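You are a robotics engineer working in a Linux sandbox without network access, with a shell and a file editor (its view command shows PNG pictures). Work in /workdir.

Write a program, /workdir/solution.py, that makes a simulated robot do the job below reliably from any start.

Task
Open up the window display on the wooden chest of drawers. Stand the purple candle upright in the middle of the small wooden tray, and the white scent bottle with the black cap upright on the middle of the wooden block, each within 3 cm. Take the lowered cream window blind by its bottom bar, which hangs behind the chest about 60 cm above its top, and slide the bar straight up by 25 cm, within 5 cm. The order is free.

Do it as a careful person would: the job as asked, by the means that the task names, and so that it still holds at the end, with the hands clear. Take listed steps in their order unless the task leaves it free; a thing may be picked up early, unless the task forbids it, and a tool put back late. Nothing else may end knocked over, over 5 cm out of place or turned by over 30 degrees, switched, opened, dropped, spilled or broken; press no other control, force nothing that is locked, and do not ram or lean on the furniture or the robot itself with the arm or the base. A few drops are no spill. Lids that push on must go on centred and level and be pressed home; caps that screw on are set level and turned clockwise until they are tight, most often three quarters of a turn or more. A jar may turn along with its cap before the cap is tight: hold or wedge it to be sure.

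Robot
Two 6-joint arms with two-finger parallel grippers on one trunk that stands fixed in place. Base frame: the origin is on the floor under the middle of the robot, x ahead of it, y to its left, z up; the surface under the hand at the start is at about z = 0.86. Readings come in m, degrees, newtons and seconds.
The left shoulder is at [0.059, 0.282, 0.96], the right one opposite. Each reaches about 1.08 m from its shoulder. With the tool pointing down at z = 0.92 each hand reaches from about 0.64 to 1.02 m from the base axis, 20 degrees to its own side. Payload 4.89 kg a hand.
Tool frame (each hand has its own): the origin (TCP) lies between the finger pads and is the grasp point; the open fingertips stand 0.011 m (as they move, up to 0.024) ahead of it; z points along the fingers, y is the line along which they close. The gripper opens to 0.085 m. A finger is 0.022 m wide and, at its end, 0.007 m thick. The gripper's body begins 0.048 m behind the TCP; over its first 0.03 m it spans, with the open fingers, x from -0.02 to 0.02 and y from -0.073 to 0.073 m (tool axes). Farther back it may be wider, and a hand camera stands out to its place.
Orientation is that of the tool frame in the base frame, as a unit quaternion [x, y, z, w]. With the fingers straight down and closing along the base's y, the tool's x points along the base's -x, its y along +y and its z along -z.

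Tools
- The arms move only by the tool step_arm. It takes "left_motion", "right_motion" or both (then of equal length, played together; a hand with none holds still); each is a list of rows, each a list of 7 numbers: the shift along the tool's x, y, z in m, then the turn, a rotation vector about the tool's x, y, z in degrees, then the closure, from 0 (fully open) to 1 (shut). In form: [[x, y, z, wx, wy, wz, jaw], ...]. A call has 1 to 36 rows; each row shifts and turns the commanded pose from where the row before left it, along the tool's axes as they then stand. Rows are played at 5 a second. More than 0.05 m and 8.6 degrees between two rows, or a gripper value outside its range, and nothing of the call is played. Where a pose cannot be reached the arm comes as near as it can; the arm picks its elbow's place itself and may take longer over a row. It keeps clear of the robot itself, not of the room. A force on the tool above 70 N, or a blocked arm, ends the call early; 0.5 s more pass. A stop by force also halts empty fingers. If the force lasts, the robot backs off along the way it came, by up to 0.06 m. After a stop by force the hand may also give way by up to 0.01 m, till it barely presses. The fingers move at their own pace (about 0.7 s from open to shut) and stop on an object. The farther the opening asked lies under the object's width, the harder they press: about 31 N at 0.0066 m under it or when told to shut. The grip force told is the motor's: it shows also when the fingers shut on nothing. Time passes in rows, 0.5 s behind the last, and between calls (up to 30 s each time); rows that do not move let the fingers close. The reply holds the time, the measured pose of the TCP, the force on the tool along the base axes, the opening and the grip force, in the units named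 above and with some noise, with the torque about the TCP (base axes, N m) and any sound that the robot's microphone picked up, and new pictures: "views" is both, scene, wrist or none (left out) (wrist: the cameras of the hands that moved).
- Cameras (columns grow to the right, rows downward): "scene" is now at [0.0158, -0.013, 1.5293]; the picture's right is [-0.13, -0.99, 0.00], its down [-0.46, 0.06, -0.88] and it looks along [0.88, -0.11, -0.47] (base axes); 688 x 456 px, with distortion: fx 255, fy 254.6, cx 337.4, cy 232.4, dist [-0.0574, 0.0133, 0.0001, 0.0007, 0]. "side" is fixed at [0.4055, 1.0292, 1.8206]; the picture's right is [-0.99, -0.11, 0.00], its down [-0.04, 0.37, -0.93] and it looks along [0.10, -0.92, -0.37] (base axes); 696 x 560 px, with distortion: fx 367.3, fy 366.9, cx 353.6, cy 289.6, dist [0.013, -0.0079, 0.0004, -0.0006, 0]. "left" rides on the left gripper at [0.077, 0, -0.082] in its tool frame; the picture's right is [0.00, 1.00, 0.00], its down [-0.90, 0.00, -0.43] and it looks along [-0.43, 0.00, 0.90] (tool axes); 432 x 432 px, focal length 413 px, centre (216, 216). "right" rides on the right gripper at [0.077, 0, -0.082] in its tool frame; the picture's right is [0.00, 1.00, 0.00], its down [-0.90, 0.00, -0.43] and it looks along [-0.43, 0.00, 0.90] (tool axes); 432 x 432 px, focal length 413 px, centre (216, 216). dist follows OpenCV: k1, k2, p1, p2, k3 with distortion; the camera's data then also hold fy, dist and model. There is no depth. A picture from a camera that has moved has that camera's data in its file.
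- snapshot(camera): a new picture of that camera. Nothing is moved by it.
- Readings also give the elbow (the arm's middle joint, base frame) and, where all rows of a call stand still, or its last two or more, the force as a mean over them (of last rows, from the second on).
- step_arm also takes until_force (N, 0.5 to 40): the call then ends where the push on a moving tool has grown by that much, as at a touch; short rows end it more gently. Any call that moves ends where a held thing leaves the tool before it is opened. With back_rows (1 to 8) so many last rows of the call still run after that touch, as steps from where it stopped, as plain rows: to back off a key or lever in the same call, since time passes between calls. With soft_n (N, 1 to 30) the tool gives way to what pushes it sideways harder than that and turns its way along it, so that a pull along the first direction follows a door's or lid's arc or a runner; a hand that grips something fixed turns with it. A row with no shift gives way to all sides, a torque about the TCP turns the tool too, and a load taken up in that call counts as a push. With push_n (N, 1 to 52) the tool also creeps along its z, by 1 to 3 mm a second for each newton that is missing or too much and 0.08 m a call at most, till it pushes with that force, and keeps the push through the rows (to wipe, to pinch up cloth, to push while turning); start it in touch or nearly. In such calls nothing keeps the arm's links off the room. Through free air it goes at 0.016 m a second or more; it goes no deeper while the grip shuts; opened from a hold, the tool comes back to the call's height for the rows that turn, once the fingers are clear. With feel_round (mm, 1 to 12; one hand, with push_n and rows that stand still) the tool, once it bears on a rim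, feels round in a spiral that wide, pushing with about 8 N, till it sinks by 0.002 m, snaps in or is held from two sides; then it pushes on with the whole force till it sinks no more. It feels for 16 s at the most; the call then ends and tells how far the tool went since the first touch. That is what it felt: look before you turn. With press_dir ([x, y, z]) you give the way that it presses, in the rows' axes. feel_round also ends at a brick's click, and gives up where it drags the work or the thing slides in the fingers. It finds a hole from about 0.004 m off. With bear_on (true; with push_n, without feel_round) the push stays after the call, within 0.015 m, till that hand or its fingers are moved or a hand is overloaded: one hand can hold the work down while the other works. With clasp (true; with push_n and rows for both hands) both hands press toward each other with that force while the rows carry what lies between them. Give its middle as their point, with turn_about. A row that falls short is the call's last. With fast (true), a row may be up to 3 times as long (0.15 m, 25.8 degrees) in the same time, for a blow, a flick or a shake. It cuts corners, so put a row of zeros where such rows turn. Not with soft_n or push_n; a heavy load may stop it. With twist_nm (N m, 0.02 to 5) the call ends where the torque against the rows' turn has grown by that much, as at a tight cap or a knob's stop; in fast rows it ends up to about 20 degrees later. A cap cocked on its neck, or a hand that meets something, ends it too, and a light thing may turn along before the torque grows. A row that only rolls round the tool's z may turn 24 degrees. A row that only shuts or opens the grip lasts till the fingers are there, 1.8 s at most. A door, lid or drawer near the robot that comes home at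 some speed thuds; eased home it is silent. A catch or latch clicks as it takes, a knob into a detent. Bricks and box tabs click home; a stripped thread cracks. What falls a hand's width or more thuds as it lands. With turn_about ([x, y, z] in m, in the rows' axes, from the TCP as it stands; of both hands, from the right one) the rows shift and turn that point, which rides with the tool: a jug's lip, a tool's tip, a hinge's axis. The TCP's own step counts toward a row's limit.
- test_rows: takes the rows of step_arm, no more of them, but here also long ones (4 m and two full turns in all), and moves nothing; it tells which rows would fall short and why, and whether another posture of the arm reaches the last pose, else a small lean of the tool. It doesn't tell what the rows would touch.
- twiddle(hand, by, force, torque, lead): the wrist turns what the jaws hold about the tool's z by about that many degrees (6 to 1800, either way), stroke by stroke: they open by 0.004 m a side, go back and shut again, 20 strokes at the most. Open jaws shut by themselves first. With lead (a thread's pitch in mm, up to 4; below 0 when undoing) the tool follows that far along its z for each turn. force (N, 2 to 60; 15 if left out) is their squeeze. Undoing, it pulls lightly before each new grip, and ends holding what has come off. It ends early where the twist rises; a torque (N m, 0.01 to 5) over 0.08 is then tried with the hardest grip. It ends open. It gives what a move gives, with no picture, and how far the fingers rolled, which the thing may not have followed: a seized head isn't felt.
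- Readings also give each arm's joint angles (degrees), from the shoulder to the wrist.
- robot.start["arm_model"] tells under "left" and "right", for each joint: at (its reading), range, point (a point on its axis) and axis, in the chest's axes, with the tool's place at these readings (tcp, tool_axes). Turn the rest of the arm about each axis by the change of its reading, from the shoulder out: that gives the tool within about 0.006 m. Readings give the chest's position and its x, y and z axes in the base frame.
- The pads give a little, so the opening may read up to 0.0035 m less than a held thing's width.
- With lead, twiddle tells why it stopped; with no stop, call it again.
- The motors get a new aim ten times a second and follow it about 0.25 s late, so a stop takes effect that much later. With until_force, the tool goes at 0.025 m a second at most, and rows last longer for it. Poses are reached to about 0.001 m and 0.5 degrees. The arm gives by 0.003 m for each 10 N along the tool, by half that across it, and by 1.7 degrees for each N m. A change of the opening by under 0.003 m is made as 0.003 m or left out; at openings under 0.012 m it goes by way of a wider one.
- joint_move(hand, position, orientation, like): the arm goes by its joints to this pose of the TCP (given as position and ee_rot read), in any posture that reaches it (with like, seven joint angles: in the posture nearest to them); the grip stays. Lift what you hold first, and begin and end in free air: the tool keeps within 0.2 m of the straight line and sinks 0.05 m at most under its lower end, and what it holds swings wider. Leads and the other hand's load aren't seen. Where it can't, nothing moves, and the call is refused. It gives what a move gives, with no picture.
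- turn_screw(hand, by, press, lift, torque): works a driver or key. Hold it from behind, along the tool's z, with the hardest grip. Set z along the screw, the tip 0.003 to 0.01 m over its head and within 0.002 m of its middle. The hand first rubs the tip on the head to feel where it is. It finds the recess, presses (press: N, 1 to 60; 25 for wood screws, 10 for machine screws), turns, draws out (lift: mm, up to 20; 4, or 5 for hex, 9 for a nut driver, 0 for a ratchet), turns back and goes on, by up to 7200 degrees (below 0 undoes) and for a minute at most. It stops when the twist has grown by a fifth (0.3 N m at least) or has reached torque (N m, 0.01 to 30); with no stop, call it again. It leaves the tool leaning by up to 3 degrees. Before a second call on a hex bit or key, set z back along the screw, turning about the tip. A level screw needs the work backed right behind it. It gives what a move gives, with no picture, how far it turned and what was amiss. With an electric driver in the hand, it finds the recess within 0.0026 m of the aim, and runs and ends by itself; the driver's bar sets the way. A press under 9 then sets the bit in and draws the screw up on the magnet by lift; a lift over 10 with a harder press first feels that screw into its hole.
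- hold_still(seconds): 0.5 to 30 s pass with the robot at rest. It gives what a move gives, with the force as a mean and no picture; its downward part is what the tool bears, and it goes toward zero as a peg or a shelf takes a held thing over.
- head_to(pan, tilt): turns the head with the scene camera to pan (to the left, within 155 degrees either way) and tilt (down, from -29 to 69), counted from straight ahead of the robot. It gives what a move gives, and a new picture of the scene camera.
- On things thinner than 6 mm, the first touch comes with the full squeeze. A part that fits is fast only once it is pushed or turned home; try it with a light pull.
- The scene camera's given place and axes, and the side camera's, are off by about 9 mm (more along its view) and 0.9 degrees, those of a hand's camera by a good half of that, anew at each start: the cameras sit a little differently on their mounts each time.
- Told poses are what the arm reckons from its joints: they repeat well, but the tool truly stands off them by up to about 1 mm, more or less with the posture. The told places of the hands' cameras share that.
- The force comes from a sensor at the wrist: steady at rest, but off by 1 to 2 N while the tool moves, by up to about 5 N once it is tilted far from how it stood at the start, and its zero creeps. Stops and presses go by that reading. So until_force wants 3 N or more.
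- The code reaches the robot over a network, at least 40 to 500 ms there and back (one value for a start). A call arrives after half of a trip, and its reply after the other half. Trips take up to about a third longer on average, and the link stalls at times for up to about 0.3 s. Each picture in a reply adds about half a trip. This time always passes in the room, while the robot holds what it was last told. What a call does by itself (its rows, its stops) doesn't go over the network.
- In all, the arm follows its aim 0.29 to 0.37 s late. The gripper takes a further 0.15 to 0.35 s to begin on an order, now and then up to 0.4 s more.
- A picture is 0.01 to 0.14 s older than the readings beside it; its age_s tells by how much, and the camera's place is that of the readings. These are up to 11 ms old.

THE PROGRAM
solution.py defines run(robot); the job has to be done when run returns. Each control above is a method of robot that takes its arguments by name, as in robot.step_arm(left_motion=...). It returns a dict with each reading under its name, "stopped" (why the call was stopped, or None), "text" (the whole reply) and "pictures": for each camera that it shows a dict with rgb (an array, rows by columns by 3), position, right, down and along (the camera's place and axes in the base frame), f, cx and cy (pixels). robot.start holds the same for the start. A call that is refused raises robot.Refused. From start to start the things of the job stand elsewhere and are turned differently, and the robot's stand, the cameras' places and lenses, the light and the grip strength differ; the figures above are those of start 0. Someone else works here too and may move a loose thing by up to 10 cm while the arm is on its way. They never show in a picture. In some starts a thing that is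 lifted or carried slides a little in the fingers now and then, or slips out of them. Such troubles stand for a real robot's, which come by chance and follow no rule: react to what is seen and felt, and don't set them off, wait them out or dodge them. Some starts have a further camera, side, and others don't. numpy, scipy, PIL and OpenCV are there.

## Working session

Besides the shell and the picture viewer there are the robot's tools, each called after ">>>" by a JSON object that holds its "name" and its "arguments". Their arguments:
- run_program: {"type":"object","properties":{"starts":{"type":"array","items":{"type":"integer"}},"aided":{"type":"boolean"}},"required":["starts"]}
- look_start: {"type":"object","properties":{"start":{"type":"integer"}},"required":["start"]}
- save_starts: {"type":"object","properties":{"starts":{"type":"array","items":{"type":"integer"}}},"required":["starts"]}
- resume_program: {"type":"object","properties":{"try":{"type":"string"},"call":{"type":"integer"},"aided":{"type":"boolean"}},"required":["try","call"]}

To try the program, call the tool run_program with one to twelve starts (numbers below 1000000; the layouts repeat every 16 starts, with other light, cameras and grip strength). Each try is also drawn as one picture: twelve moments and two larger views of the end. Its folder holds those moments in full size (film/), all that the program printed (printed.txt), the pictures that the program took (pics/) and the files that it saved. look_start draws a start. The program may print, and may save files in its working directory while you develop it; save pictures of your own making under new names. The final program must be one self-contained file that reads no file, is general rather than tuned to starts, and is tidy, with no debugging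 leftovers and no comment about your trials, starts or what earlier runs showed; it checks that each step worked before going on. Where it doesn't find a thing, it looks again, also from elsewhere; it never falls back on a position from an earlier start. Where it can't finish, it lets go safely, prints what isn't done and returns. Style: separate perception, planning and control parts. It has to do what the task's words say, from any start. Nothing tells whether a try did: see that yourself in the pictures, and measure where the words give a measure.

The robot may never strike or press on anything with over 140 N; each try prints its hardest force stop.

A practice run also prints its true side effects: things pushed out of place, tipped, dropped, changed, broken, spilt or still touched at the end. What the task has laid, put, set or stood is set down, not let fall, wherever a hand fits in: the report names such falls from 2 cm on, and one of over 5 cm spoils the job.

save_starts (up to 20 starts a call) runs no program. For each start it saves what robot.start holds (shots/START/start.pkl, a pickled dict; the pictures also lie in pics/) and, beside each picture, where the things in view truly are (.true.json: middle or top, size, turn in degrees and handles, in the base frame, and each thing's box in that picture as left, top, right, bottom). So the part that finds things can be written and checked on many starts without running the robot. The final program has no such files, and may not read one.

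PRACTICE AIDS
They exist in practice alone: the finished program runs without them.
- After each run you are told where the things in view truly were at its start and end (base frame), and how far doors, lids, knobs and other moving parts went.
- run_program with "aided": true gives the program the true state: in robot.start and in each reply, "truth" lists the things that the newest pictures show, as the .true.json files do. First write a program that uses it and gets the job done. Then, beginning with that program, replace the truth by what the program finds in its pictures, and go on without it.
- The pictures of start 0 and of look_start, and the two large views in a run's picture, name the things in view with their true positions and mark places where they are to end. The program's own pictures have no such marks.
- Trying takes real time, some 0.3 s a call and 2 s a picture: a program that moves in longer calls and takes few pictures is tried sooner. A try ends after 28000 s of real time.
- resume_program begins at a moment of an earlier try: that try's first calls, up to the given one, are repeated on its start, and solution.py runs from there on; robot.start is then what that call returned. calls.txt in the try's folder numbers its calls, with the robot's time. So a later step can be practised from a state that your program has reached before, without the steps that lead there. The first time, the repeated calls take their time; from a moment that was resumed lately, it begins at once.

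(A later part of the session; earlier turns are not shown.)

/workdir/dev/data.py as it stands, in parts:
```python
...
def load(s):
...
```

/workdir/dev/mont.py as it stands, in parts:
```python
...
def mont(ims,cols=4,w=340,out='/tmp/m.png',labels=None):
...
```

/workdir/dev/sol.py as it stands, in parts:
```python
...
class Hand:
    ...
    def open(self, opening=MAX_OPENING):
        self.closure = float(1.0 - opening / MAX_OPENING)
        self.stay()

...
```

>>> {"name": "run_program", "arguments": {"starts": [0,3], "aided": true}}

```text
start 0: the program ran to its end; ended at 342 s after 131 calls; force stops 0; side effects: candle tipped; scented candle was let fall 4 cm into its place; picture: runs/005_start0/film.png
truly, at the start (base frame, m): scented candle middle [0.454, 0.333, 0.902], turned 16.0 degrees; day report tray middle [0.636, 0.242, 0.872], turned 156.0 degrees; sealed scent bottle middle [0.385, 0.129, 0.925], turned -32.0 degrees; wooden riser block middle [0.641, 0.035, 0.905], turned -118.0 degrees; right window blind bar middle [0.719, 0.25, 1.485], slid to 0.0 (shut 0.0, open 0.875); scatter cushion middle [0.518, -0.219, 0.918]
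truly, at the end (base frame, m): scented candle middle [0.472, 0.294, 0.898], turned -110.0 degrees; day report tray middle [0.636, 0.242, 0.872], turned 156.0 degrees; sealed scent bottle middle [0.639, 0.034, 1.015], turned 0.0 degrees; wooden riser block middle [0.641, 0.035, 0.905], turned -118.0 degrees; right window blind bar middle [0.719, 0.25, 1.735], slid to 0.2499 (shut 0.0, open 0.875); scatter cushion middle [0.518, -0.219, 0.918]
truly, parts that move: right window blind bar slides from 0 (shut) to 875 (open) mm: 0 at the start, 0 to 249.9 on the way, 249.9 at the end; knee s drawer slides from 0 (shut) to 296 (open) mm: 0 at the start, 0 to 0 on the way, 0 at the end; wool s drawer slides from 0 (shut) to 296 (open) mm: 0 at the start, 0 to 0 on the way, 0 at the end; ankle s drawer slides from 0 (shut) to 296 (open) mm: 0 at the start, 0 to 0 on the way, 0 at the end; knee m drawer slides from 0 (shut) to 296 (open) mm: 0 at the start, 0 to 0 on the way, 0 at the end; wool m drawer slides from 0 (shut) to 296 (open) mm: 0 at the start, 0 to 0 on the way, 0 at the end
Setback: the candle slipped out; looking again.
Setback: the hand has no room at the candle; looking again.
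Setback: the hand has no room at the candle; looking again.
Setback: the hand has no room at the candle; looking again.
Setback: the hand has no room at the candle; looking again.
Setback: the hand has no room at the candle; looking again.
Not done: candle

start 3: the program ran to its end; ended at 267 s after 142 calls; force stops 0; side effects: none; picture: runs/005_start3/film.png
truly, at the start (base frame, m): scented candle middle [0.37, 0.284, 0.902], turned -78.0 degrees; day report tray middle [0.64, 0.324, 0.872], turned 11.0 degrees; sealed scent bottle middle [0.484, 0.283, 0.925], turned -11.0 degrees; wooden riser block middle [0.533, 0.123, 0.905], turned 20.0 degrees; right window blind bar middle [0.719, 0.25, 1.485], slid to 0.0 (shut 0.0, open 0.875); scatter cushion middle [0.518, -0.219, 0.918]
truly, at the end (base frame, m): scented candle middle [0.642, 0.324, 0.906], turned -84.0 degrees; day report tray middle [0.64, 0.324, 0.872], turned 11.0 degrees; sealed scent bottle middle [0.533, 0.123, 1.015], turned -1.0 degrees; wooden riser block middle [0.533, 0.123, 0.905], turned 20.0 degrees; right window blind bar middle [0.719, 0.25, 1.738], slid to 0.2535 (shut 0.0, open 0.875); scatter cushion middle [0.518, -0.219, 0.918]
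truly, parts that move: right window blind bar slides from 0 (shut) to 875 (open) mm: 0 at the start, 0 to 253.5 on the way, 253.5 at the end; knee s drawer slides from 0 (shut) to 296 (open) mm: 0 at the start, 0 to 0 on the way, 0 at the end; wool s drawer slides from 0 (shut) to 296 (open) mm: 0 at the start, 0 to 0 on the way, 0 at the end; knee m drawer slides from 0 (shut) to 296 (open) mm: 0 at the start, 0 to 0 on the way, 0 at the end; ankle s drawer slides from 0 (shut) to 296 (open) mm: 0 at the start, 0 to 0 on the way, 0 at the end
Setback: the tray isn't where it was; looking again.
Setback: the tray isn't where it was; looking again.
Setback: the hand has no room at the candle; looking again.
Setback: the hand has no room at the candle; looking again.
Setback: the tray isn't where it was; looking again.
Setback: the hand has no room at the candle; looking again.
Not done: candle
```

View /workdir/runs/005_start0/film.png

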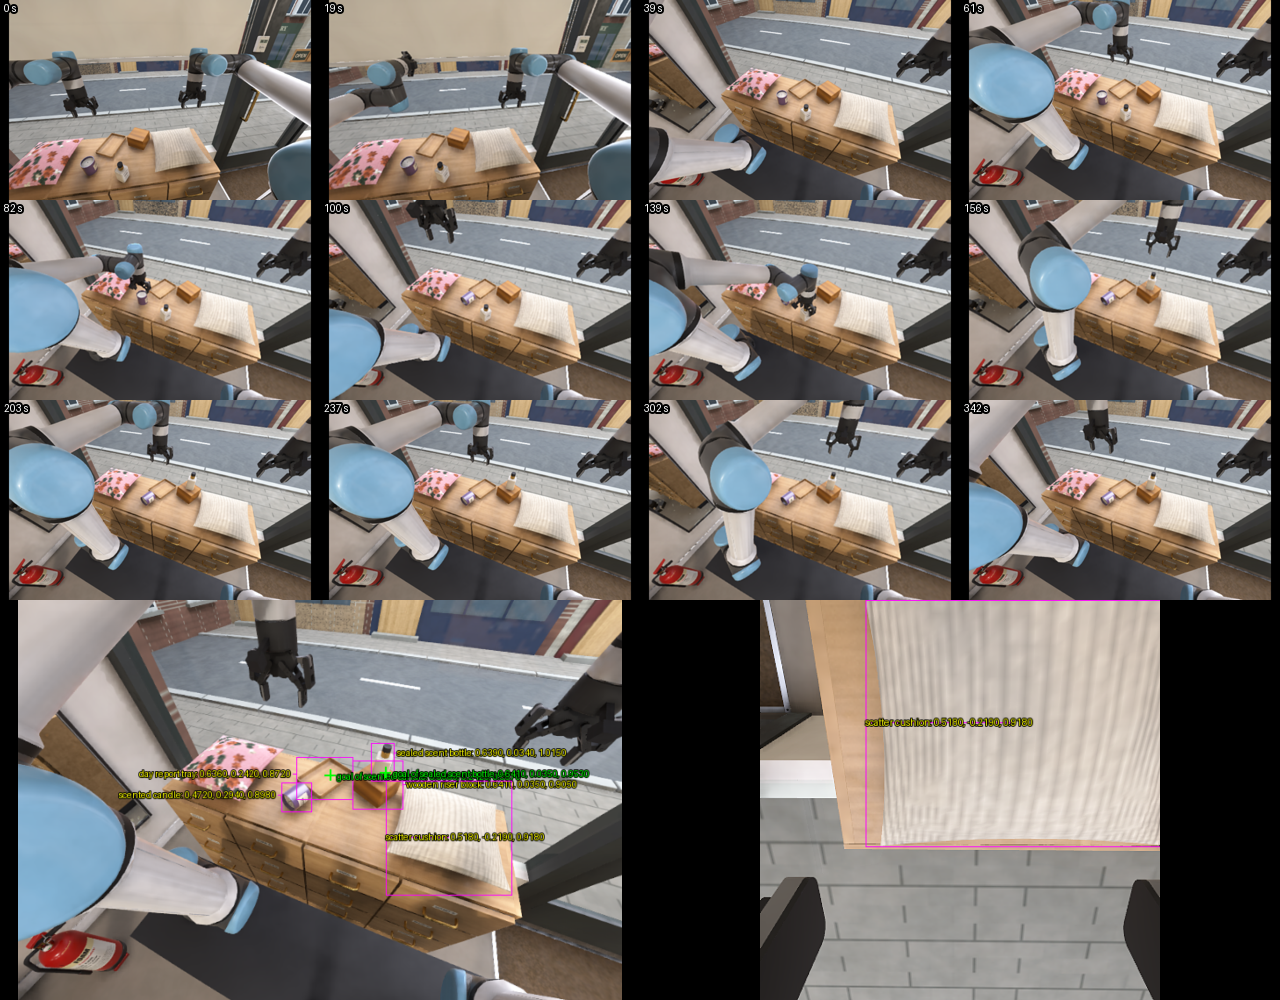

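```bash
cd /workdir && cut -c1-260 runs/005_start0/trace.txt | head -150
```

```text
1 step_arm 3.0 [0.4721, 0.2819, 1.5104] F [-2.3, -3.5, 2.0] w 0.0852 0.0 q [1, -29, 0, 98, 143, 91, 1] 
2 PIC 0 ['left'] [('candle', [0.454, 0.333, 0.902], 0), ('bottle', [0.385, 0.129, 0.925], 0)]
  camera_correction -> P([ 0.0015 -0.0054  0.0009] yaw 0 tilt 0 az 0) (0.0s)
3 step_arm 6.2 [0.472, 0.2817, 1.3593] F [-2.1, -3.9, 2.4] w 0.0852 0.2 q [1, -34, 0, 122, 164, 91, 0] 
4 PIC 1 ['left'] [('candle', [0.454, 0.333, 0.902], 0), ('bottle', [0.385, 0.129, 0.925], 0)]
  find_bar -> [0.689  0.247  1.4595] (0.1s)
5 step_arm 11.0 [0.5837, 0.2477, 1.4591] F [-3.2, -4.9, 2.8] w 0.0852 0.0 q [8, -12, 0, 104, 182, 98, -90] 
6 step_arm 12.8 [0.5838, 0.2478, 1.4599] F [-3.1, -4.6, 2.8] w 0.0451 0.0 q [8, -12, 0, 104, 182, 98, -90] 
7 step_arm 14.2 [0.6424, 0.2473, 1.4597] F [-3.3, -4.7, 2.8] w 0.0451 0.0 q [6, -4, 0, 98, 184, 97, -90] 
8 step_arm 16.8 [0.6832, 0.2462, 1.4588] F [-3.0, -4.3, 2.4] w 0.0451 0.1 q [6, 1, 0, 93, 183, 96, -90] 
9 step_arm 19.2 [0.6832, 0.2462, 1.4588] F [-2.4, -4.4, 2.5] w 0.0076 30.6 q [6, 1, 0, 93, 184, 96, -90] 
10 step_arm 24.4 [0.6829, 0.2464, 1.7079] F [-7.0, -4.3, 1.0] w 0.0076 30.7 q [6, 11, 0, 43, 143, 96, -90] 
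11 step_arm 26.2 [0.684, 0.2462, 1.7084] F [-2.8, -4.7, 2.7] w 0.0451 0.2 q [6, 11, 0, 43, 144, 96, -90] 
12 step_arm 27.8 [0.5844, 0.2473, 1.7087] F [-2.4, -4.8, 3.3] w 0.0451 0.0 q [8, -3, 0, 58, 145, 97, -90] 
13 step_arm 29.5 [0.5841, 0.2473, 1.7089] F [-2.6, -4.5, 3.0] w 0.0852 0.0 q [8, -3, 0, 58, 145, 97, -90] 
14 step_arm 32.9 [0.4733, 0.2465, 1.7589] F [-1.6, -3.3, 2.2] w 0.0852 0.2 q [11, -1, 0, 31, 104, 101, 3] 
15 PIC 2 ['left'] [('candle', [0.454, 0.333, 0.902], 0), ('bottle', [0.385, 0.129, 0.925], 0)]
16 step_arm 36.1 [0.4722, 0.2471, 1.6088] F [-2.4, -3.8, 2.7] w 0.0852 0.0 q [11, -20, 0, 77, 132, 101, 3] 
17 PIC 3 ['left'] [('candle', [0.454, 0.333, 0.902], 0), ('bottle', [0.385, 0.129, 0.925], 0)]
  find_bar -> [0.687  0.248  1.7085] (0.1s)
18 PIC 4 ['scene'] [('candle', [0.454, 0.333, 0.902], 0), ('bottle', [0.385, 0.129, 0.925], 0)]
19 step_arm 42.6 [0.3471, 0.3205, 1.3495] F [0.4, -0.2, 0.7] w 0.0852 0.0 q [-7, -20, 0, 74, 54, 90, -7] 
20 PIC 5 ['left'] [('candle', [0.454, 0.333, 0.902], 0), ('bottle', [0.385, 0.129, 0.925], 0)]
21 step_arm 46.7 [0.3469, 0.0799, 1.3508] F [0.3, 0.4, 0.4] w 0.0852 0.0 q [32, -1, 0, 59, 58, 90, 33] 
22 PIC 6 ['left'] [('candle', [0.454, 0.333, 0.902], 0), ('bottle', [0.385, 0.129, 0.925], 0)]
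      scores [0.63, 0.54, 0.58, 0.43]
  find_stand block -> P([0.6353 0.0311 0.86  ] yaw 63 tilt 0 az 0) (1.9s)
      scores [0.64, 0.4, 0.38, 0.29]
  find_loose candle -> P([0.4506 0.3306 0.8579] yaw -2 tilt 0 az -109) (1.1s)
      scores [0.64, 0.65, 0.37, 0.27]
  find_loose bottle -> P([0.381  0.1251 0.8622] yaw -33 tilt 1 az 143) (2.0s)
      scores [0.63, 0.54, 0.58, 0.43]
  find_stand block -> P([0.6353 0.0311 0.86  ] yaw 63 tilt 0 az 0) (1.6s)
      scores [0.67, 0.55, 0.57, 0.66]
  find_stand tray -> P([0.6289 0.2374 0.86  ] yaw 156 tilt 0 az 0) (1.3s)
  find_cushions -> [-0.06799999999999987, 0.46400000000000063] (0.0s)
  effort bottle -> 0.004 (0.0s)
  effort candle -> 0.0 (0.1s)
23 step_arm 58.9 [0.5507, 0.2365, 1.1638] F [-0.1, -0.3, -0.2] w 0.0852 0.0 q [6, 2, 0, 85, 87, 90, 5] 
24 PIC 7 ['left'] [('candle', [0.454, 0.333, 0.902], 0), ('bottle', [0.385, 0.129, 0.925], 0)]
      scores [0.65, 0.58, 0.65, 0.39]
  find_stand tray -> P([0.6306 0.2403 0.86  ] yaw 156 tilt 0 az 0) (0.3s)
  inspect candle -> 0.20134985800565852 (0.3s)
25 PIC 8 ['scene'] [('candle', [0.454, 0.333, 0.902], 0), ('bottle', [0.385, 0.129, 0.925], 0)]
      scores [0.42, 0.42, 0.42, 0.35]
  find_stand tray -> None (0.3s)
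26 step_arm 62.5 [0.5505, 0.2363, 1.1638] F [0.2, -0.2, -0.1] w 0.0852 0.0 q [6, 2, 0, 85, 87, 90, 5] 
  choose_plan candle -> Plan(pick P([0.4505 0.3301 0.9159] yaw 178 tilt 180 az 71) place P([0.6306 0.2403 0.922 ] yaw 180 tilt 180 az 0) room 0.024 cost -0.0477) (0.1s)
28 step_arm 65.1 [0.4496, 0.3298, 1.1326] F [0.6, -0.1, -0.2] w 0.0852 0.0 q [-6, -16, 0, 105, 90, 90, -9] 
29 PIC 9 ['left'] [('candle', [0.454, 0.333, 0.902], 0), ('bottle', [0.385, 0.129, 0.925], 0)]
      scores [0.66, 0.66, 0.67]
  find_loose candle -> P([0.4532 0.3304 0.8501] yaw 2 tilt 1 az 98) (0.5s)
  sight candle -> 0.00826917469719463 (0.5s)
  choose_plan candle -> Plan(pick P([0.453  0.3312 0.9081] yaw -178 tilt 179 az -82) place P([0.6306 0.2403 0.922 ] yaw 180 tilt 180 az 0) room 0.024 cost -0.0478) (0.1s)
31 step_arm 70.0 [0.4531, 0.3327, 0.9832] F [0.7, 0.1, 0.2] w 0.0852 0.1 q [-7, -11, 0, 124, 113, 89, -6] 
32 PIC 10 ['left'] [('candle', [0.454, 0.333, 0.902], 0), ('bottle', [0.385, 0.129, 0.925], 0)]
      scores [0.74, 0.74, 0.74]
  find_loose candle -> P([0.454  0.3317 0.859 ] yaw -10 tilt 1 az 56) (0.5s)
  sight candle -> 0.009026805606651903 (0.5s)
  choose_plan candle -> Plan(pick P([0.4544 0.3323 0.917 ] yaw -180 tilt 179 az -124) place P([0.6306 0.2403 0.922 ] yaw 180 tilt 180 az 0) room 0.024 cost -0.0479) (0.1s)
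34 step_arm 74.6 [0.4547, 0.3332, 1.1331] F [-0.3, 0.3, -0.2] w 0.0852 0.0 q [-7, -15, 0, 104, 89, 90, -7] 
35 PIC 11 ['left'] [('candle', [0.454, 0.333, 0.902], 0), ('bottle', [0.385, 0.129, 0.925], 0)]
      scores [0.69, 0.69, 0.69]
  find_loose candle -> P([0.453  0.3302 0.8583] yaw 5 tilt 1 az 121) (0.4s)
  sight candle -> 0.0022340561809106752 (0.4s)
  choose_plan candle -> Plan(pick P([0.4526 0.3309 0.9162] yaw 175 tilt 179 az -59) place P([0.6306 0.2403 0.922 ] yaw 180 tilt 180 az 0) room 0.024 cost -0.0475) (0.1s)
37 step_arm 79.4 [0.452, 0.3313, 0.9918] F [0.4, -0.1, 0.3] w 0.0852 0.2 q [-7, -12, 0, 123, 111, 89, -12] 
38 PIC 12 ['left'] [('candle', [0.454, 0.333, 0.902], 0), ('bottle', [0.385, 0.129, 0.925], 0)]
      scores [0.72, 0.72, 0.72]
  find_loose candle -> P([0.4539 0.3323 0.8587] yaw 5 tilt 0 az 38) (0.6s)
  sight candle -> 0.0023054448740626463 (0.6s)
39 step_arm 82.5 [0.4539, 0.3319, 0.9812] F [0.5, 0.1, 0.0] w 0.0852 0.2 q [-7, -11, 0, 124, 114, 90, -12] 
40 step_arm 86.0 [0.454, 0.3331, 0.9165] F [0.2, 0.1, 0.0] w 0.0852 0.0 q [-7, -6, 0, 130, 125, 90, -12] 
41 step_arm 88.5 [0.454, 0.333, 0.9167] F [0.4, 0.5, 0.3] w 0.0751 30.6 q [-7, -6, 0, 130, 125, 90, -12] 
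42 step_arm 91.9 [0.5653, 0.2749, 0.965] F [-0.4, 0.4, -0.7] w 0.026 0.3 q [1, 8, 0, 108, 116, 90, -1] stopped in row 12 (left hand): the held thing left the tool; the comma
PRINT Setback: the candle slipped out; looking again.
43 step_arm 94.1 [0.5656, 0.2749, 0.9652] F [-0.2, 0.1, -0.7] w 0.0852 0.0 q [1, 8, 0, 108, 116, 90, -1] 
44 step_arm 95.9 [0.565, 0.2748, 1.0404] F [0.8, 0.4, -0.8] w 0.0852 0.2 q [1, 4, 0, 101, 105, 90, -1] 
45 step_arm 97.1 [0.5651, 0.2748, 1.0402] F [0.6, 0.1, -0.6] w 0.0852 0.0 q [1, 4, 0, 101, 105, 90, -1] 
46 step_arm 100.2 [0.3474, 0.3199, 1.3497] F [0.2, -0.1, -0.4] w 0.0852 0.1 q [-7, -20, 0, 74, 54, 90, -7] 
47 PIC 13 ['left'] [('candle', [0.472, 0.294, 0.898], 90), ('bottle', [0.385, 0.129, 0.925], 0)]
48 step_arm 104.0 [0.3464, 0.0798, 1.3495] F [0.0, 0.3, -0.1] w 0.0852 0.0 q [33, -1, 0, 59, 58, 90, 33] 
49 PIC 14 ['left'] [('candle', [0.472, 0.294, 0.898], 90), ('bottle', [0.385, 0.129, 0.925], 0)]
      scores [0.66, 0.55, 0.65, 0.46]
  find_stand block -> P([0.636  0.0313 0.86  ] yaw 63 tilt 0 az 0) (1.6s)
      scores [0.38, 0.38, 0.36, 0.29]
      scores [0.58, 0.58, 0.49, 0.5, 0.46, 0.5, 0.5, 0.56, 0.39, 0.46, 0.38]
  find_loose candle -> P([0.4278 0.3061 0.8942] yaw 68 tilt 90 az -20) (6.7s)
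      scores [0.64, 0.64, 0.37, 0.26]
  find_loose bottle -> P([0.3803 0.1255 0.8629] yaw -31 tilt 1 az 144) (1.9s)
      scores [0.66, 0.55, 0.65, 0.46]
  find_stand block -> P([0.636  0.0313 0.86  ] yaw 63 tilt 0 az 0) (1.6s)
      scores [0.71, 0.57, 0.57, 0.7]
  find_stand tray -> P([0.6288 0.2366 0.86  ] yaw 156 tilt 0 az 0) (1.2s)
  find_cushions -> [-0.06799999999999987, 0.46400000000000063] (0.0s)
  effort bottle -> 0.004 (0.0s)
  effort candle -> 0.005999999999999998 (0.1s)
50 step_arm 120.8 [0.557, 0.0312, 1.2514] F [0.1, 0.5, 0.1] w 0.0852 0.0 q [26, 20, 0, 49, 70, 90, 26] 
51 PIC 15 ['left'] [('candle', [0.472, 0.294, 0.898], 90), ('bottle', [0.385, 0.129, 0.925], 0)]
      scores [0.6, 0.48, 0.41, 0.37]
  find_stand block -> P([0.6384 0.0334 0.86  ] yaw 61 tilt 0 az 0) (0.3s)
  inspect bottle -> inf (0.3s)
52 PIC 16 ['scene'] [('candle', [0.472, 0.294, 0.898], 90), ('bottle', [0.385, 0.129, 0.925], 0)]
      scores [0.5, 0.51, 0.51, 0.52]
  find_stand block -> P([0.6199 0.0578 0.86  ] yaw 153 tilt 0 az 0) (0.4s)
53 step_arm 124.8 [0.5571, 0.0313, 1.2511] F [-0.1, -0.1, -0.2] w 0.0792 0.1 q [26, 20, 0, 50, 70, 90, 26] 
  choose_plan bottle -> Plan(pick P([0.3794 0.1262 0.9519] yaw 149 tilt 179 az -36) place P([0.6384 0.0334 1.039 ] yaw 180 tilt 180 az 0) room 0.024 cost -0.0446) (0.0s)
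55 step_arm 127.6 [0.3783, 0.1259, 1.1318] F [0.2, 0.1, -0.1] w 0.0792 0.0 q [24, -11, 0, 102, 91, 90, -7] 
56 PIC 17 ['left'] [('candle', [0.472, 0.294, 0.898], 90), ('bottle', [0.385, 0.129, 0.925], 0)]
      scores [0.63, 0.63, 0.43, 0.15]
  find_loose bottle -> P([0.3815 0.1281 0.8614] yaw 57 tilt 1 az 43) (0.6s)
  sight bottle -> 0.004221487960904094 (0.6s)
  choose_plan bottle -> Plan(pick P([0.3826 0.1291 0.9504] yaw 147 tilt 179 az -137) place P([0.6384 0.0334 1.039 ] yaw 180 tilt 180 az 0) room 0.024 cost -0.0444) (0.0s)
58 step_arm 132.1 [0.3838, 0.1305, 1.0251] F [0.3, 0.3, 0.1] w 0.0792 0.2 q [23, -8, 0, 115, 107, 89, -10] 
59 PIC 18 ['left'] [('candle', [0.472, 0.294, 0.898], 90), ('bottle', [0.385, 0.129, 0.925], 0)]
      scores [0.64, 0.64, 0.35]
  find_loose bottle -> P([0.3838 0.1288 0.8601] yaw 57 tilt 0 az 53) (0.5s)
  sight bottle -> 0.002072788043931382 (0.6s)
60 step_arm 135.2 [0.3836, 0.1281, 1.0139] F [0.3, 0.1, 0.5] w 0.0792 0.0 q [24, -8, 0, 116, 108, 90, -9] 
61 step_arm 139.0 [0.3842, 0.1288, 0.9495] F [-0.1, 0.0, 0.2] w 0.0792 0.0 q [24, -4, 0, 123, 119, 90, -9] 
62 step_arm 141.4 [0.384, 0.1293, 0.9497] F [0.1, -0.1, 0.7] w 0.0552 30.9 q [24, -4, 0, 123, 119, 90, -9] 
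63 step_arm 147.3 [0.6385, 0.033, 1.0607] F [-0.3, -0.2, -2.8] w 0.0548 30.4 q [23, 27, 0, 68, 96, 90, 22] 
  carry bottle -> P([0.6384 0.0334 1.039 ] yaw 180 tilt 180 az 0) (0.1s)
64 PIC 19 ['scene'] [('candle', [0.472, 0.294, 0.898], 90), ('bottle', [0.639, 0.034, 1.03], 0)]
      scores [0.57, 0.57, 0.58, 0.57]
  find_stand block -> P([0.6264 0.0544 0.86  ] yaw 153 tilt 0 az 0) (0.3s)
65 step_arm 150.2 [0.6385, 0.0327, 1.0463] F [-0.1, -0.2, -1.9] w 0.0548 30.7 q [23, 27, 0, 70, 97, 90, 23] stopped in row 6 (left hand): the force on the tool changed by as much
  lower bottle -> True (0.0s)
66 step_arm 151.8 [0.6385, 0.0327, 1.0463] F [0.3, 0.1, 0.1] w 0.0796 0.1 q [23, 27, 0, 70, 97, 90, 23] 
67 step_arm 153.6 [0.6383, 0.0334, 1.1208] F [0.3, 0.1, -0.8] w 0.0796 0.1 q [23, 27, 0, 60, 86, 90, 23] 
68 step_arm 155.8 [0.5578, 0.0343, 1.2504] F [0.2, 0.7, -0.4] w 0.0796 0.1 q [25, 20, 0, 50, 70, 90, 26] 
69 PIC 20 ['left'] [('candle', [0.472, 0.294, 0.898], 90), ('bottle', [0.639, 0.034, 1.015], 0)]
      scores [0.49, 0.49, 0.44, 0.63]
  find_loose bottle -> P([0.6374 0.0297 0.9474] yaw 1 tilt 1 az 56) (0.6s)
      scores [0.51, 0.58, 0.51, 0.47]
  find_stand block -> P([0.6376 0.032  0.86  ] yaw 62 tilt 0 az 0) (0.2s)
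  inspect bottle -> 0.0023414486557215607 (0.7s)
  effort candle -> 0.005999999999999998 (0.1s)
70 step_arm 160.3 [0.5499, 0.2362, 1.1648] F [0.3, -0.4, 0.5] w 0.0796 0.2 q [6, 2, 0, 85, 87, 90, 5] 
71 PIC 21 ['left'] [('candle', [0.472, 0.294, 0.898], 90), ('bottle', [0.639, 0.034, 1.015], 0)]
      scores [0.73, 0.63, 0.73, 0.49]
  find_stand tray -> P([0.6342 0.2386 0.86  ] yaw 156 tilt 0 az 0) (0.3s)
  inspect candle -> inf (0.3s)
72 PIC 22 ['scene'] [('candle', [0.472, 0.294, 0.898], 90), ('bottle', [0.639, 0.034, 1.015], 0)]
      scores [0.41, 0.41, 0.34, 0.33]
  find_stand tray -> None (0.3s)
73 step_arm 164.5 [0.55, 0.2362, 1.1647] F [-0.1, -0.3, 0.2] w 0.0852 0.1 q [6, 2, 0, 85, 87, 90, 5] 
  choose_plan candle -> Plan(pick P([0.4801 0.2871 0.9028] yaw 160 tilt 145 az 160) place P([0.6289 0.2324 0.9197] yaw -131 tilt 125 az 49) room 0.012 cost -0.0252) (0.1s)
75 step_arm 167.2 [0.5205, 0.2724, 1.1378] F [1.0, 0.1, -0.8] w 0.0852 0.0 q [6, 18, 0, 68, 52, 98, -12] 
76 PIC 23 ['left'] [('candle', [0.472, 0.294, 0.898], 90), ('bottle', [0.639, 0.034, 1.015], 0)]
```

```bash
cd /workdir && cut -c1-330 runs/005_start0/trace.txt | sed -n 150,200p; echo ......; grep -v "scores" runs/005_start3/trace.txt | cut -c1-260 | sed -n 20,130p
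```

```text
76 PIC 23 ['left'] [('candle', [0.472, 0.294, 0.898], 90), ('bottle', [0.639, 0.034, 1.015], 0)]
      scores [0.34, 0.28, 0.35]
      scores [0.68, 0.68, 0.68, 0.68, 0.64, 0.66, 0.67, 0.72, 0.34, 0.4, 0.35]
  find_loose candle -> P([0.4666 0.336  0.8163] yaw -158 tilt 83 az -112) (1.8s)
  sight candle -> 0.0753816740776475 (1.9s)
PRINT Setback: the hand has no room at the candle; looking again.
77 step_arm 171.6 [0.5202, 0.2724, 1.1369] F [0.9, 0.2, -0.7] w 0.0852 0.0 q [6, 18, 0, 68, 52, 98, -12] 
78 step_arm 174.2 [0.3476, 0.3208, 1.3504] F [0.4, 0.5, -0.5] w 0.0852 0.1 q [-7, -20, 0, 73, 54, 90, -7] 
79 PIC 24 ['left'] [('candle', [0.472, 0.294, 0.898], 90), ('bottle', [0.639, 0.034, 1.015], 0)]
80 step_arm 178.1 [0.3462, 0.0804, 1.3503] F [1.0, 0.5, -0.6] w 0.0852 0.0 q [32, -1, 0, 59, 58, 90, 32] 
81 PIC 25 ['left'] [('candle', [0.472, 0.294, 0.898], 90), ('bottle', [0.639, 0.034, 1.015], 0)]
      scores [0.65, 0.57, 0.57, 0.62]
  find_stand block -> P([0.6367 0.0309 0.86  ] yaw 63 tilt 0 az 0) (1.9s)
      scores [0.39, 0.37, 0.4, 0.29]
      scores [0.59, 0.59, 0.5, 0.5, 0.46, 0.47, 0.57, 0.57, 0.59, 0.63, 0.4]
  find_loose candle -> P([0.6009 0.5087 0.8796] yaw 11 tilt 51 az -1) (7.9s)
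      scores [0.53, 0.53, 0.52, 0.64]
  find_loose bottle -> P([0.6357 0.0278 0.9505] yaw 0 tilt 2 az 136) (2.1s)
      scores [0.68, 0.6, 0.61, 0.6]
  find_stand block -> P([0.6366 0.0308 0.86  ] yaw 62 tilt 0 az 0) (1.6s)
      scores [0.68, 0.54, 0.58, 0.67]
  find_stand tray -> P([0.6294 0.2372 0.86  ] yaw 156 tilt 0 az 0) (1.3s)
  find_cushions -> [-0.06799999999999987, 0.25200000000000045] (0.0s)
82 step_arm 196.8 [0.5571, 0.0307, 1.2505] F [-0.4, -0.6, -0.5] w 0.0852 0.0 q [26, 20, 0, 49, 70, 90, 26] 
83 PIC 26 ['left'] [('candle', [0.472, 0.294, 0.898], 90), ('bottle', [0.639, 0.034, 1.015], 0)]
      scores [0.49, 0.49, 0.44, 0.62]
  find_loose bottle -> P([0.6372 0.03   0.9469] yaw 2 tilt 1 az 50) (0.6s)
      scores [0.58, 0.52, 0.42, 0.42]
  find_stand block -> P([0.6372 0.0318 0.86  ] yaw 62 tilt 0 az 0) (0.2s)
  inspect bottle -> 0.001787184012536662 (0.7s)
  effort candle -> inf (0.1s)
84 step_arm 201.3 [0.5488, 0.2374, 1.1649] F [-0.3, -0.6, -0.4] w 0.0852 0.0 q [6, 2, 0, 85, 87, 90, 6] 
85 PIC 27 ['left'] [('candle', [0.472, 0.294, 0.898], 90), ('bottle', [0.639, 0.034, 1.015], 0)]
      scores [0.73, 0.51, 0.64, 0.7]
  find_stand tray -> P([0.6343 0.2389 0.86  ] yaw 156 tilt 0 az 0) (0.3s)
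  inspect candle -> inf (0.3s)
86 PIC 28 ['scene'] [('candle', [0.472, 0.294, 0.898], 90), ('bottle', [0.639, 0.034, 1.015], 0)]
      scores [0.41, 0.41, 0.34, 0.34]
  find_stand tray -> None (0.3s)
87 step_arm 205.0 [0.5489, 0.2372, 1.1649] F [-0.2, -0.6, -0.5] w 0.0852 0.0 q [6, 2, 0, 85, 87, 90, 6] 
PRINT Setback: the hand has no room at the candle; looking again.
88 step_arm 206.2 [0.5489, 0.2372, 1.1649] F [0.0, -0.3, -0.5] w 0.0852 0.0 q [6, 2, 0, 85, 87, 90, 6] 
89 step_arm 209.1 [0.3467, 0.3205, 1.3488] F [0.3, 0.3, -0.3] w 0.0852 0.1 q [-7, -20, 0, 74, 54, 90, -7] 
90 PIC 29 ['left'] [('candle', [0.472, 0.294, 0.898], 90), ('bottle', [0.639, 0.034, 1.015], 0)]
91 step_arm 213.0 [0.346, 0.0798, 1.3509] F [0.1, 0.9, 0.2] w 0.0852 0.1 q [32, -1, 0, 59, 58, 90, 32] 
92 PIC 30 ['left'] [('candle', [0.472, 0.294, 0.898], 90), ('bottle', [0.639, 0.034, 1.015], 0)]
      scores [0.66, 0.57, 0.46, 0.47]
  find_stand block -> P([0.6369 0.0315 0.86  ] yaw 62 tilt 0 az 0) (1.8s)
      scores [0.37, 0.4, 0.36, 0.3]
      scores [0.58, 0.58, 0.48, 0.49, 0.5, 0.57, 0.44, 0.49, 0.4, 0.4, 0.4]
  find_loose candle -> P([0.4275 0.3069 0.8955] yaw 67 tilt 89 az -21) (7.1s)
......
  find_bar -> [0.685 0.25  1.716] (0.1s)
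18 PIC 4 ['scene'] [('candle', [0.37, 0.284, 0.902], 0), ('bottle', [0.484, 0.283, 0.925], 0)]
19 step_arm 38.9 [0.3453, 0.3187, 1.3494] F [0.3, -0.1, 0.7] w 0.0853 0.0 q [-7, -20, 0, 74, 54, 90, -7] 
20 PIC 5 ['left'] [('candle', [0.37, 0.284, 0.902], 0), ('bottle', [0.484, 0.283, 0.925], 0)]
21 step_arm 42.1 [0.3444, 0.08, 1.3501] F [0.2, -0.7, 0.2] w 0.0853 0.1 q [32, -1, 0, 60, 58, 90, 32] 
22 PIC 6 ['left'] [('candle', [0.37, 0.284, 0.902], 0), ('bottle', [0.484, 0.283, 0.925], 0)]
  find_stand block -> P([0.5375 0.1221 0.86  ] yaw 19 tilt 0 az 0) (2.0s)
  find_loose candle -> P([0.3752 0.2862 0.8612] yaw -4 tilt 2 az -147) (1.1s)
  find_loose bottle -> P([0.4893 0.2825 0.8613] yaw -14 tilt 1 az 145) (2.0s)
  find_stand block -> P([0.5375 0.1221 0.86  ] yaw 19 tilt 0 az 0) (1.6s)
  find_stand tray -> P([0.644  0.3242 0.86  ] yaw 11 tilt 0 az 0) (1.3s)
  find_cushions -> [-0.06399999999999986, 0.46800000000000064] (0.0s)
  effort bottle -> 0.004 (0.0s)
  effort candle -> 0.0 (0.1s)
23 step_arm 54.2 [0.564, 0.3249, 1.1645] F [0.0, -1.0, 0.1] w 0.0853 0.0 q [-5, 1, 0, 86, 87, 90, -5] 
24 PIC 7 ['left'] [('candle', [0.37, 0.284, 0.902], 0), ('bottle', [0.484, 0.283, 0.925], 0)]
  find_stand tray -> P([0.6435 0.3244 0.86  ] yaw 11 tilt 0 az 0) (0.2s)
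  inspect candle -> 0.270988379442715 (0.3s)
25 PIC 8 ['scene'] [('candle', [0.37, 0.284, 0.902], 0), ('bottle', [0.484, 0.283, 0.925], 0)]
  find_stand tray -> None (0.3s)
26 step_arm 56.8 [0.5642, 0.3248, 1.1644] F [0.5, -0.4, 0.3] w 0.0853 0.0 q [-4, 0, 0, 86, 87, 90, -5] 
  choose_plan candle -> Plan(pick P([0.3739 0.2853 0.9192] yaw 176 tilt 178 az 33) place P([0.6435 0.3244 0.922 ] yaw 180 tilt 180 az 0) room 0.024 cost -0.0476) (0.1s)
28 step_arm 58.9 [0.3724, 0.283, 1.132] F [0.2, -0.2, 0.0] w 0.0853 0.1 q [1, -26, 0, 112, 88, 91, -2] 
29 PIC 9 ['left'] [('candle', [0.37, 0.284, 0.902], 0), ('bottle', [0.484, 0.283, 0.925], 0)]
  find_loose candle -> P([0.3749 0.2856 0.8564] yaw 2 tilt 2 az -147) (0.6s)
  sight candle -> 0.004883199633238202 (0.6s)
  choose_plan candle -> Plan(pick P([0.3729 0.2844 0.9144] yaw -178 tilt 178 az 33) place P([0.6435 0.3244 0.922 ] yaw 180 tilt 180 az 0) room 0.024 cost -0.0476) (0.1s)
31 step_arm 63.0 [0.3704, 0.2828, 0.9893] F [0.4, -0.1, 0.5] w 0.0853 0.1 q [2, -23, 0, 131, 110, 92, 4] 
32 PIC 10 ['left'] [('candle', [0.37, 0.284, 0.902], 0), ('bottle', [0.484, 0.283, 0.925], 0)]
  find_loose candle -> P([0.3718 0.2843 0.8589] yaw 6 tilt 1 az 179) (0.5s)
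  sight candle -> 0.0033221189515359358 (0.5s)
33 step_arm 65.4 [0.3712, 0.2842, 0.9822] F [-0.2, -0.7, 0.6] w 0.0853 0.1 q [0, -22, 0, 131, 110, 90, 6] 
34 step_arm 68.7 [0.3717, 0.2842, 0.9164] F [0.0, -0.5, 0.5] w 0.0853 0.0 q [0, -16, 0, 139, 122, 90, 6] 
35 step_arm 70.8 [0.3715, 0.284, 0.9167] F [-0.2, 0.1, 0.6] w 0.0757 36.3 q [0, -16, 0, 139, 122, 90, 6] 
36 step_arm 78.4 [0.6444, 0.3247, 0.9634] F [-0.7, -0.1, -3.2] w 0.0757 37.0 q [-4, 16, 0, 98, 114, 90, -4] 
  carry candle -> P([0.6435 0.3244 0.922 ] yaw 180 tilt 180 az 0) (0.1s)
37 PIC 11 ['scene'] [('candle', [0.643, 0.325, 0.949], 0), ('bottle', [0.484, 0.283, 0.925], 0)]
  find_stand tray -> None (0.3s)
38 step_arm 79.8 [0.6431, 0.3242, 0.9531] F [-0.3, -0.4, -2.9] w 0.0757 36.4 q [-4, 17, 0, 99, 116, 90, -4] 
39 step_arm 82.5 [0.6427, 0.3239, 0.9213] F [-0.4, 0.1, -1.7] w 0.0757 36.3 q [-4, 19, 0, 102, 121, 90, -3] stopped in row 10 (left hand): the force on the tool changed by as muc
  lower candle -> True (0.0s)
40 step_arm 83.8 [0.6427, 0.3239, 0.9214] F [-0.3, -0.2, 0.4] w 0.0848 0.0 q [-4, 19, 0, 102, 121, 90, -4] 
41 step_arm 85.3 [0.6428, 0.324, 0.9959] F [0.4, -0.5, -0.3] w 0.0848 0.0 q [-4, 14, 0, 95, 110, 90, -4] 
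42 step_arm 87.4 [0.5633, 0.325, 1.1644] F [0.2, -0.5, 0.0] w 0.0848 0.1 q [-4, 0, 0, 86, 87, 90, -5] 
43 PIC 12 ['left'] [('candle', [0.642, 0.324, 0.906], 0), ('bottle', [0.484, 0.283, 0.925], 0)]
  find_loose candle -> P([0.651  0.3246 0.8617] yaw -1 tilt 6 az -177) (0.5s)
  find_stand tray -> P([0.6387 0.3358 0.86  ] yaw 15 tilt 0 az 0) (0.1s)
  inspect candle -> 0.016656333469699792 (0.6s)
  effort bottle -> 0.004 (0.0s)
44 step_arm 91.4 [0.4571, 0.1219, 1.2497] F [0.2, -0.1, 0.2] w 0.0848 0.1 q [22, 0, 0, 74, 74, 90, 22] 
45 PIC 13 ['left'] [('candle', [0.642, 0.324, 0.906], 0), ('bottle', [0.484, 0.283, 0.925], 0)]
  find_stand block -> P([0.5355 0.1236 0.86  ] yaw 19 tilt 0 az 0) (0.2s)
  inspect bottle -> inf (0.3s)
46 PIC 14 ['scene'] [('candle', [0.642, 0.324, 0.906], 0), ('bottle', [0.484, 0.283, 0.925], 0)]
  find_stand block -> P([0.5098 0.1292 0.86  ] yaw 20 tilt 0 az 0) (0.3s)
47 step_arm 94.2 [0.4574, 0.1219, 1.2499] F [0.0, -0.4, 0.3] w 0.0788 0.1 q [21, 0, 0, 74, 74, 90, 22] 
  choose_plan bottle -> Plan(pick P([0.4883 0.2832 0.9503] yaw 166 tilt 179 az -35) place P([0.5355 0.1236 1.039 ] yaw 180 tilt 180 az 0) room 0.024 cost -0.0465) (0.0s)
49 step_arm 96.5 [0.4877, 0.2839, 1.1315] F [0.0, -0.5, 0.1] w 0.0788 0.0 q [0, -9, 0, 100, 91, 89, -15] 
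50 PIC 15 ['left'] [('candle', [0.642, 0.324, 0.906], 0), ('bottle', [0.484, 0.283, 0.925], 0)]
  find_loose bottle -> P([0.4865 0.2831 0.8601] yaw -10 tilt 1 az -176) (0.5s)
  sight bottle -> 0.0032766511134275154 (0.5s)
  choose_plan bottle -> Plan(pick P([0.4851 0.283  0.9491] yaw 170 tilt 179 az 4) place P([0.5355 0.1236 1.039 ] yaw 180 tilt 180 az 0) room 0.024 cost -0.0469) (0.0s)
52 step_arm 100.0 [0.4845, 0.2825, 1.0234] F [-0.2, -0.1, 0.2] w 0.0788 0.0 q [1, -7, 0, 114, 108, 90, -10] 
53 PIC 16 ['left'] [('candle', [0.642, 0.324, 0.906], 0), ('bottle', [0.484, 0.283, 0.925], 0)]
  find_loose bottle -> P([0.4856 0.2828 0.8602] yaw -10 tilt 1 az 168) (0.6s)
  sight bottle -> 0.0006755199454870418 (0.6s)
54 step_arm 102.5 [0.4857, 0.2831, 1.0143] F [0.2, -0.6, 0.8] w 0.0788 0.1 q [0, -6, 0, 115, 109, 90, -10] 
55 step_arm 105.8 [0.4857, 0.2828, 0.9495] F [0.2, -0.5, 0.6] w 0.0788 0.1 q [0, -2, 0, 122, 120, 90, -10] 
56 step_arm 108.0 [0.4858, 0.2827, 0.9498] F [-0.6, -0.1, 3.1] w 0.0551 36.2 q [0, -2, 0, 122, 120, 90, -10] 
57 step_arm 112.5 [0.5364, 0.1232, 1.0601] F [-0.3, 0.0, -2.8] w 0.0551 36.0 q [18, 8, 0, 93, 101, 90, 18] 
  carry bottle -> P([0.5355 0.1236 1.039 ] yaw 180 tilt 180 az 0) (0.1s)
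58 PIC 17 ['scene'] [('candle', [0.642, 0.324, 0.906], 0), ('bottle', [0.534, 0.123, 1.035], 0)]
  find_stand block -> P([0.5097 0.129  0.86  ] yaw 20 tilt 0 az 0) (0.3s)
59 step_arm 115.2 [0.5353, 0.1235, 1.0402] F [-0.2, -0.1, -1.6] w 0.0551 36.7 q [18, 9, 0, 96, 104, 90, 18] stopped in row 8 (left hand): the force on the tool changed by as much
  lower bottle -> True (0.0s)
60 step_arm 116.5 [0.5353, 0.1235, 1.0403] F [0.3, -0.3, 0.5] w 0.0796 0.1 q [18, 9, 0, 96, 104, 90, 18] 
61 step_arm 118.1 [0.5351, 0.1232, 1.1152] F [0.4, -0.3, -0.3] w 0.0796 0.1 q [18, 7, 0, 86, 94, 90, 18] 
62 step_arm 119.8 [0.4553, 0.1244, 1.2505] F [0.2, -0.4, -0.3] w 0.0796 0.1 q [21, 0, 0, 74, 74, 90, 21] 
63 PIC 18 ['left'] [('candle', [0.642, 0.324, 0.906], 0), ('bottle', [0.533, 0.123, 1.015], 0)]
  find_loose bottle -> P([0.538  0.1235 0.9482] yaw 1 tilt 1 az 167) (0.5s)
  find_stand block -> P([0.5354 0.124  0.86  ] yaw 19 tilt 0 az 0) (0.2s)
  inspect bottle -> 0.002582313144685235 (0.7s)
64 step_arm 123.8 [0.5581, 0.3368, 1.1648] F [-0.4, -0.6, 0.3] w 0.0796 0.0 q [-6, 0, 0, 87, 87, 90, -6] 
65 PIC 19 ['left'] [('candle', [0.642, 0.324, 0.906], 0), ('bottle', [0.533, 0.123, 1.015], 0)]
  find_loose candle -> P([0.6516 0.3238 0.8623] yaw -2 tilt 6 az 180) (0.5s)
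  find_stand tray -> None (0.1s)
PRINT Setback: the tray isn't where it was; looking again.
66 step_arm 126.7 [0.5581, 0.3364, 1.1647] F [-0.1, -0.4, -0.1] w 0.0853 0.0 q [-6, 0, 0, 87, 87, 90, -6] 
67 step_arm 129.2 [0.345, 0.3197, 1.35] F [0.5, -0.1, 0.1] w 0.0853 0.1 q [-7, -20, 0, 74, 54, 90, -7] 
68 PIC 20 ['left'] [('candle', [0.642, 0.324, 0.906], 0), ('bottle', [0.533, 0.123, 1.015], 0)]
69 step_arm 132.3 [0.3436, 0.0802, 1.3504] F [0.3, 0.4, -0.1] w 0.0853 0.2 q [33, -2, 0, 60, 58, 90, 32] 
70 PIC 21 ['left'] [('candle', [0.642, 0.324, 0.906], 0), ('bottle', [0.533, 0.123, 1.015], 0)]
  find_stand block -> P([0.5372 0.1224 0.86  ] yaw 18 tilt 0 az 0) (1.8s)
  find_loose candle -> P([0.6476 0.3257 0.8661] yaw 2 tilt 2 az -157) (1.1s)
  find_loose bottle -> P([0.5373 0.1217 0.9521] yaw 1 tilt 1 az 124) (1.9s)
  find_stand block -> P([0.5373 0.1225 0.86  ] yaw 18 tilt 0 az 0) (1.6s)
  find_stand tray -> P([0.2623 0.1055 0.86  ] yaw 89 tilt 0 az 0) (1.3s)
  find_cushions -> [-0.06399999999999986, 0.46800000000000064] (0.0s)
71 step_arm 142.8 [0.457, 0.1232, 1.2504] F [-0.6, 0.0, 1.3] w 0.0853 0.1 q [21, 0, 0, 74, 74, 90, 21] 
72 PIC 22 ['left'] [('candle', [0.642, 0.324, 0.906], 0), ('bottle', [0.533, 0.123, 1.015], 0)]
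  find_loose bottle -> P([0.5369 0.1227 0.9492] yaw 2 tilt 0 az 139) (0.5s)
  find_stand block -> P([0.5354 0.1238 0.86  ] yaw 19 tilt 0 az 0) (0.2s)
  inspect bottle -> 0.0018061553312921658 (0.7s)
  effort candle -> 0.0 (0.1s)
73 step_arm 147.0 [0.1813, 0.1075, 1.1647] F [0.2, -0.7, 0.1] w 0.0853 0.0 q [45, -25, 0, 106, 81, 90, 45] 
74 PIC 23 ['left'] [('candle', [0.642, 0.324, 0.906], 0), ('bottle', [0.533, 0.123, 1.015], 0)]
  find_stand tray -> None (0.2s)
PRINT Setback: the tray isn't where it was; looking again.
75 step_arm 149.1 [0.1818, 0.1076, 1.165] F [0.0, -0.2, 0.3] w 0.0853 0.0 q [45, -25, 0, 106, 81, 90, 45] 
76 step_arm 151.8 [0.3457, 0.3197, 1.3504] F [0.6, -0.5, -0.1] w 0.0853 0.1 q [-7, -20, 0, 73, 54, 90, -7] 
77 PIC 24 ['left'] [('candle', [0.642, 0.324, 0.906], 0), ('bottle', [0.533, 0.123, 1.015], 0)]
```

```bash
cd /workdir && ls runs/005_start0 runs/005_start0/film; sed -n 40,46p runs/005_start0/calls.txt | cut -c1-600
```

```text
runs/005_start0:
calls.txt
film
film.png
log.pkl
pics
printed.txt
solution.py
trace.txt

runs/005_start0/film:
00_0s.png
01_19s.png
02_39s.png
03_61s.png
04_82s.png
05_100s.png
06_139s.png
07_156s.png
08_203s.png
09_237s.png
10_302s.png
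11_342s.png
40 86.0 s step_arm
41 88.5 s step_arm
42 91.9 s step_arm
43 94.1 s step_arm
44 95.9 s step_arm
45 97.1 s step_arm
46 100.2 s step_arm
```

```bash
cd /workdir && cat dev/mont.py dev/data.py dev/ev1.py dev/ev2.py && python3 -c "
import pickle,sys
sys.path.insert(0,'dev')
from mont import mont
a=pickle.load(open('runs/005_start0/log.pkl','rb')); b=pickle.load(open('runs/005_start3/log.pkl','rb'))
ims=[a[i]['pics']['left']['rgb'] for i in (13,14,23,21)]+[b[i]['pics']['left']['rgb'] for i in (7,12,20,21)]
mont(ims,4,432)
"
```

```text
import sys,cv2,numpy as np,glob
def mont(ims,cols=4,w=340,out='/tmp/m.png',labels=None):
    t=[]
    for k,i in enumerate(ims):
        s=min(w/i.shape[1],w/i.shape[0]); j=cv2.resize(i,None,fx=s,fy=s,interpolation=cv2.INTER_AREA if s<1 else cv2.INTER_CUBIC)
        if j.ndim==2: j=np.dstack([j]*3)
        c=np.zeros((w,w,3),np.uint8); c[:j.shape[0],:j.shape[1]]=j[:w,:w]
        if labels: cv2.putText(c,str(labels[k]),(3,14),0,0.45,(0,255,255),1)
        t.append(c)
    while len(t)%cols: t.append(np.zeros((w,w,3),np.uint8))
    cv2.imwrite(out,np.vstack([np.hstack(t[i:i+cols]) for i in range(0,len(t),cols)]))
if __name__=='__main__':
    f=sys.argv[3:]
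    mont([cv2.imread(x) for x in f],int(sys.argv[1]),int(sys.argv[2]),labels=[x.split('/')[-1] for x in f])
import pickle,glob,numpy as np
from scipy.spatial.transform import Rotation as Rot
NAMES={'scented candle':'candle','day report tray':'tray','sealed scent bottle':'bottle','wooden riser block':'block','right window blind bar':'bar'}
def load(s):
    f=glob.glob(f'/workdir/runs/00[34]_start{s}/log.pkl')[0]
    L=pickle.load(open(f,'rb'))
    for l in L:
        l['T']={NAMES[k]:v for k,v in l['T'].items() if k in NAMES}
        l['seen']=[NAMES[t['name']] for t in l['truth'] if t['name'] in NAMES]
        l['p']=np.array(l['r']['left_position']); l['R']=Rot.from_quat(l['r']['left_ee_rot']).as_matrix()
    return L
import sys,time; sys.path.insert(0,'/workdir/dev')
from data import *; from sol import *
SH={'candle':CANDLE,'bottle':BOTTLE,'block':BLOCK,'tray':TRAY}
def mk(l,corr,wood):
    tool=Pose(l['p'],l['R']); pic=dict(l['pic'])
    v=View(pic,corr); v.wood=wood; v.hide([tool.apply(s) for s in finger_solids(l['r']['left_width'])]); return v
def prep(s):
    L=load(s); l=[l for l in L if l['tag']=='barF'][1]
    tool=Pose(l['pic']['position']-l['R']@CAMERA_IN_TOOL,l['R'])
    corr=camera_correction(View(l['pic']),tool)
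    wood=mk([l for l in L if l['tag']=='over'][1],corr,None).wood_colour()
    return L,corr,wood
def err(f,t,sh):
    yaw=np.degrees(np.arctan2(f.pose.rot[1,0],f.pose.rot[0,0])); dy=(yaw-t['yaw']+sh.symmetry/2)%sh.symmetry-sh.symmetry/2 if sh.symmetry else 0
    return ((sh.middle(f.pose)-t['centre'])*1000).round().astype(int).tolist(),round(dy),round(float(f.score),2)
if __name__=='__main__':
  for s in range(16):
    L,corr,wood=prep(s); t0=time.time()
    h=find_bar([mk(l,corr,wood) for l in L if l['tag']=='barF']); h2=find_bar([mk(l,corr,wood) for l in L if l['tag'] in('barF','barN')][:3])
    H=L[0]['T']['bar']['handles'][0]
    out=f'{s} bar {None if h is None else ((h-H)*1000).round()} {None if h2 is None else ((h2-H)*1000).round()} wood {np.round(wood,2)}'
    l=[l for l in L if l['tag']=='over'][1]; v=mk(l,corr,wood)
    for n,sh in SH.items():
        F=search(sh,[v],standing(sh),TOP_Z); f=best_of(F)
        o=[x.score for x in F if np.linalg.norm(x.pose.pos-f.pose.pos)>0.03]
        out+=f' | {n} {err(f,l["T"][n],sh)} {max(o,default=0):.2f}'
    print(out,round(time.time()-t0),flush=True)
from ev1 import *
for s in range(16):
    L,corr,wood=prep(s); out=f'{s}'
    hw=View([l for l in L if l['tag']=='scene'][0]['pic']).wood_colour()
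    k=0; out2='    head'
    for l in L:
        if l['tag']=='target': n=['bottle','candle'][k]; k+=1
        if l['tag']=='close':
            sh=SH[n]; t=l['T'][n]; v=mk(l,corr,wood)
            c=l['p']
            f=best_of(search(sh,[v],standing(sh),TOP_Z,((c[0]-.12,c[0]+.12),(c[1]-.12,c[1]+.12)),keep=2))
            g=refine(sh,[v],f.pose,(.002,.002,.002),(3,3,3))
            f=refine(sh,[v],f.pose,(.002,.002,0),(0,0,3))
            out+=f' | {n} {err(f,t,sh)} 6d {err(g,t,sh)} tilt {g.pose.tilt:.0f}'
        if l['tag']=='scene':
            v=View(l['pic']); v.wood=hw
            for m,sh in SH.items():
                F=search(sh,[v],standing(sh),TOP_Z); f=best_of(F); o=[x.score for x in F if np.linalg.norm(x.pose.pos-f.pose.pos)>0.03]
                e=err(f,l["T"][m],sh); out2+=f' | {m} {e[0][:2]} {e[2]} {max(o,default=0):.2f}'
        if l['tag']=='above' and l['cam']=='scene':
            v=View(l['pic']); v.wood=hw; sh=STAND_OF[SH[n]]; c=l['p']
            f=best_of(search(sh,[v],standing(sh),TOP_Z,((c[0]-.12,c[0]+.12),(c[1]-.12,c[1]+.12))))
            e=err(f,l["T"][sh.name],sh); out2+=f' | ab {sh.name} {e[0][:2]} {e[2]}'
    print(out); print(out2,flush=True)
```

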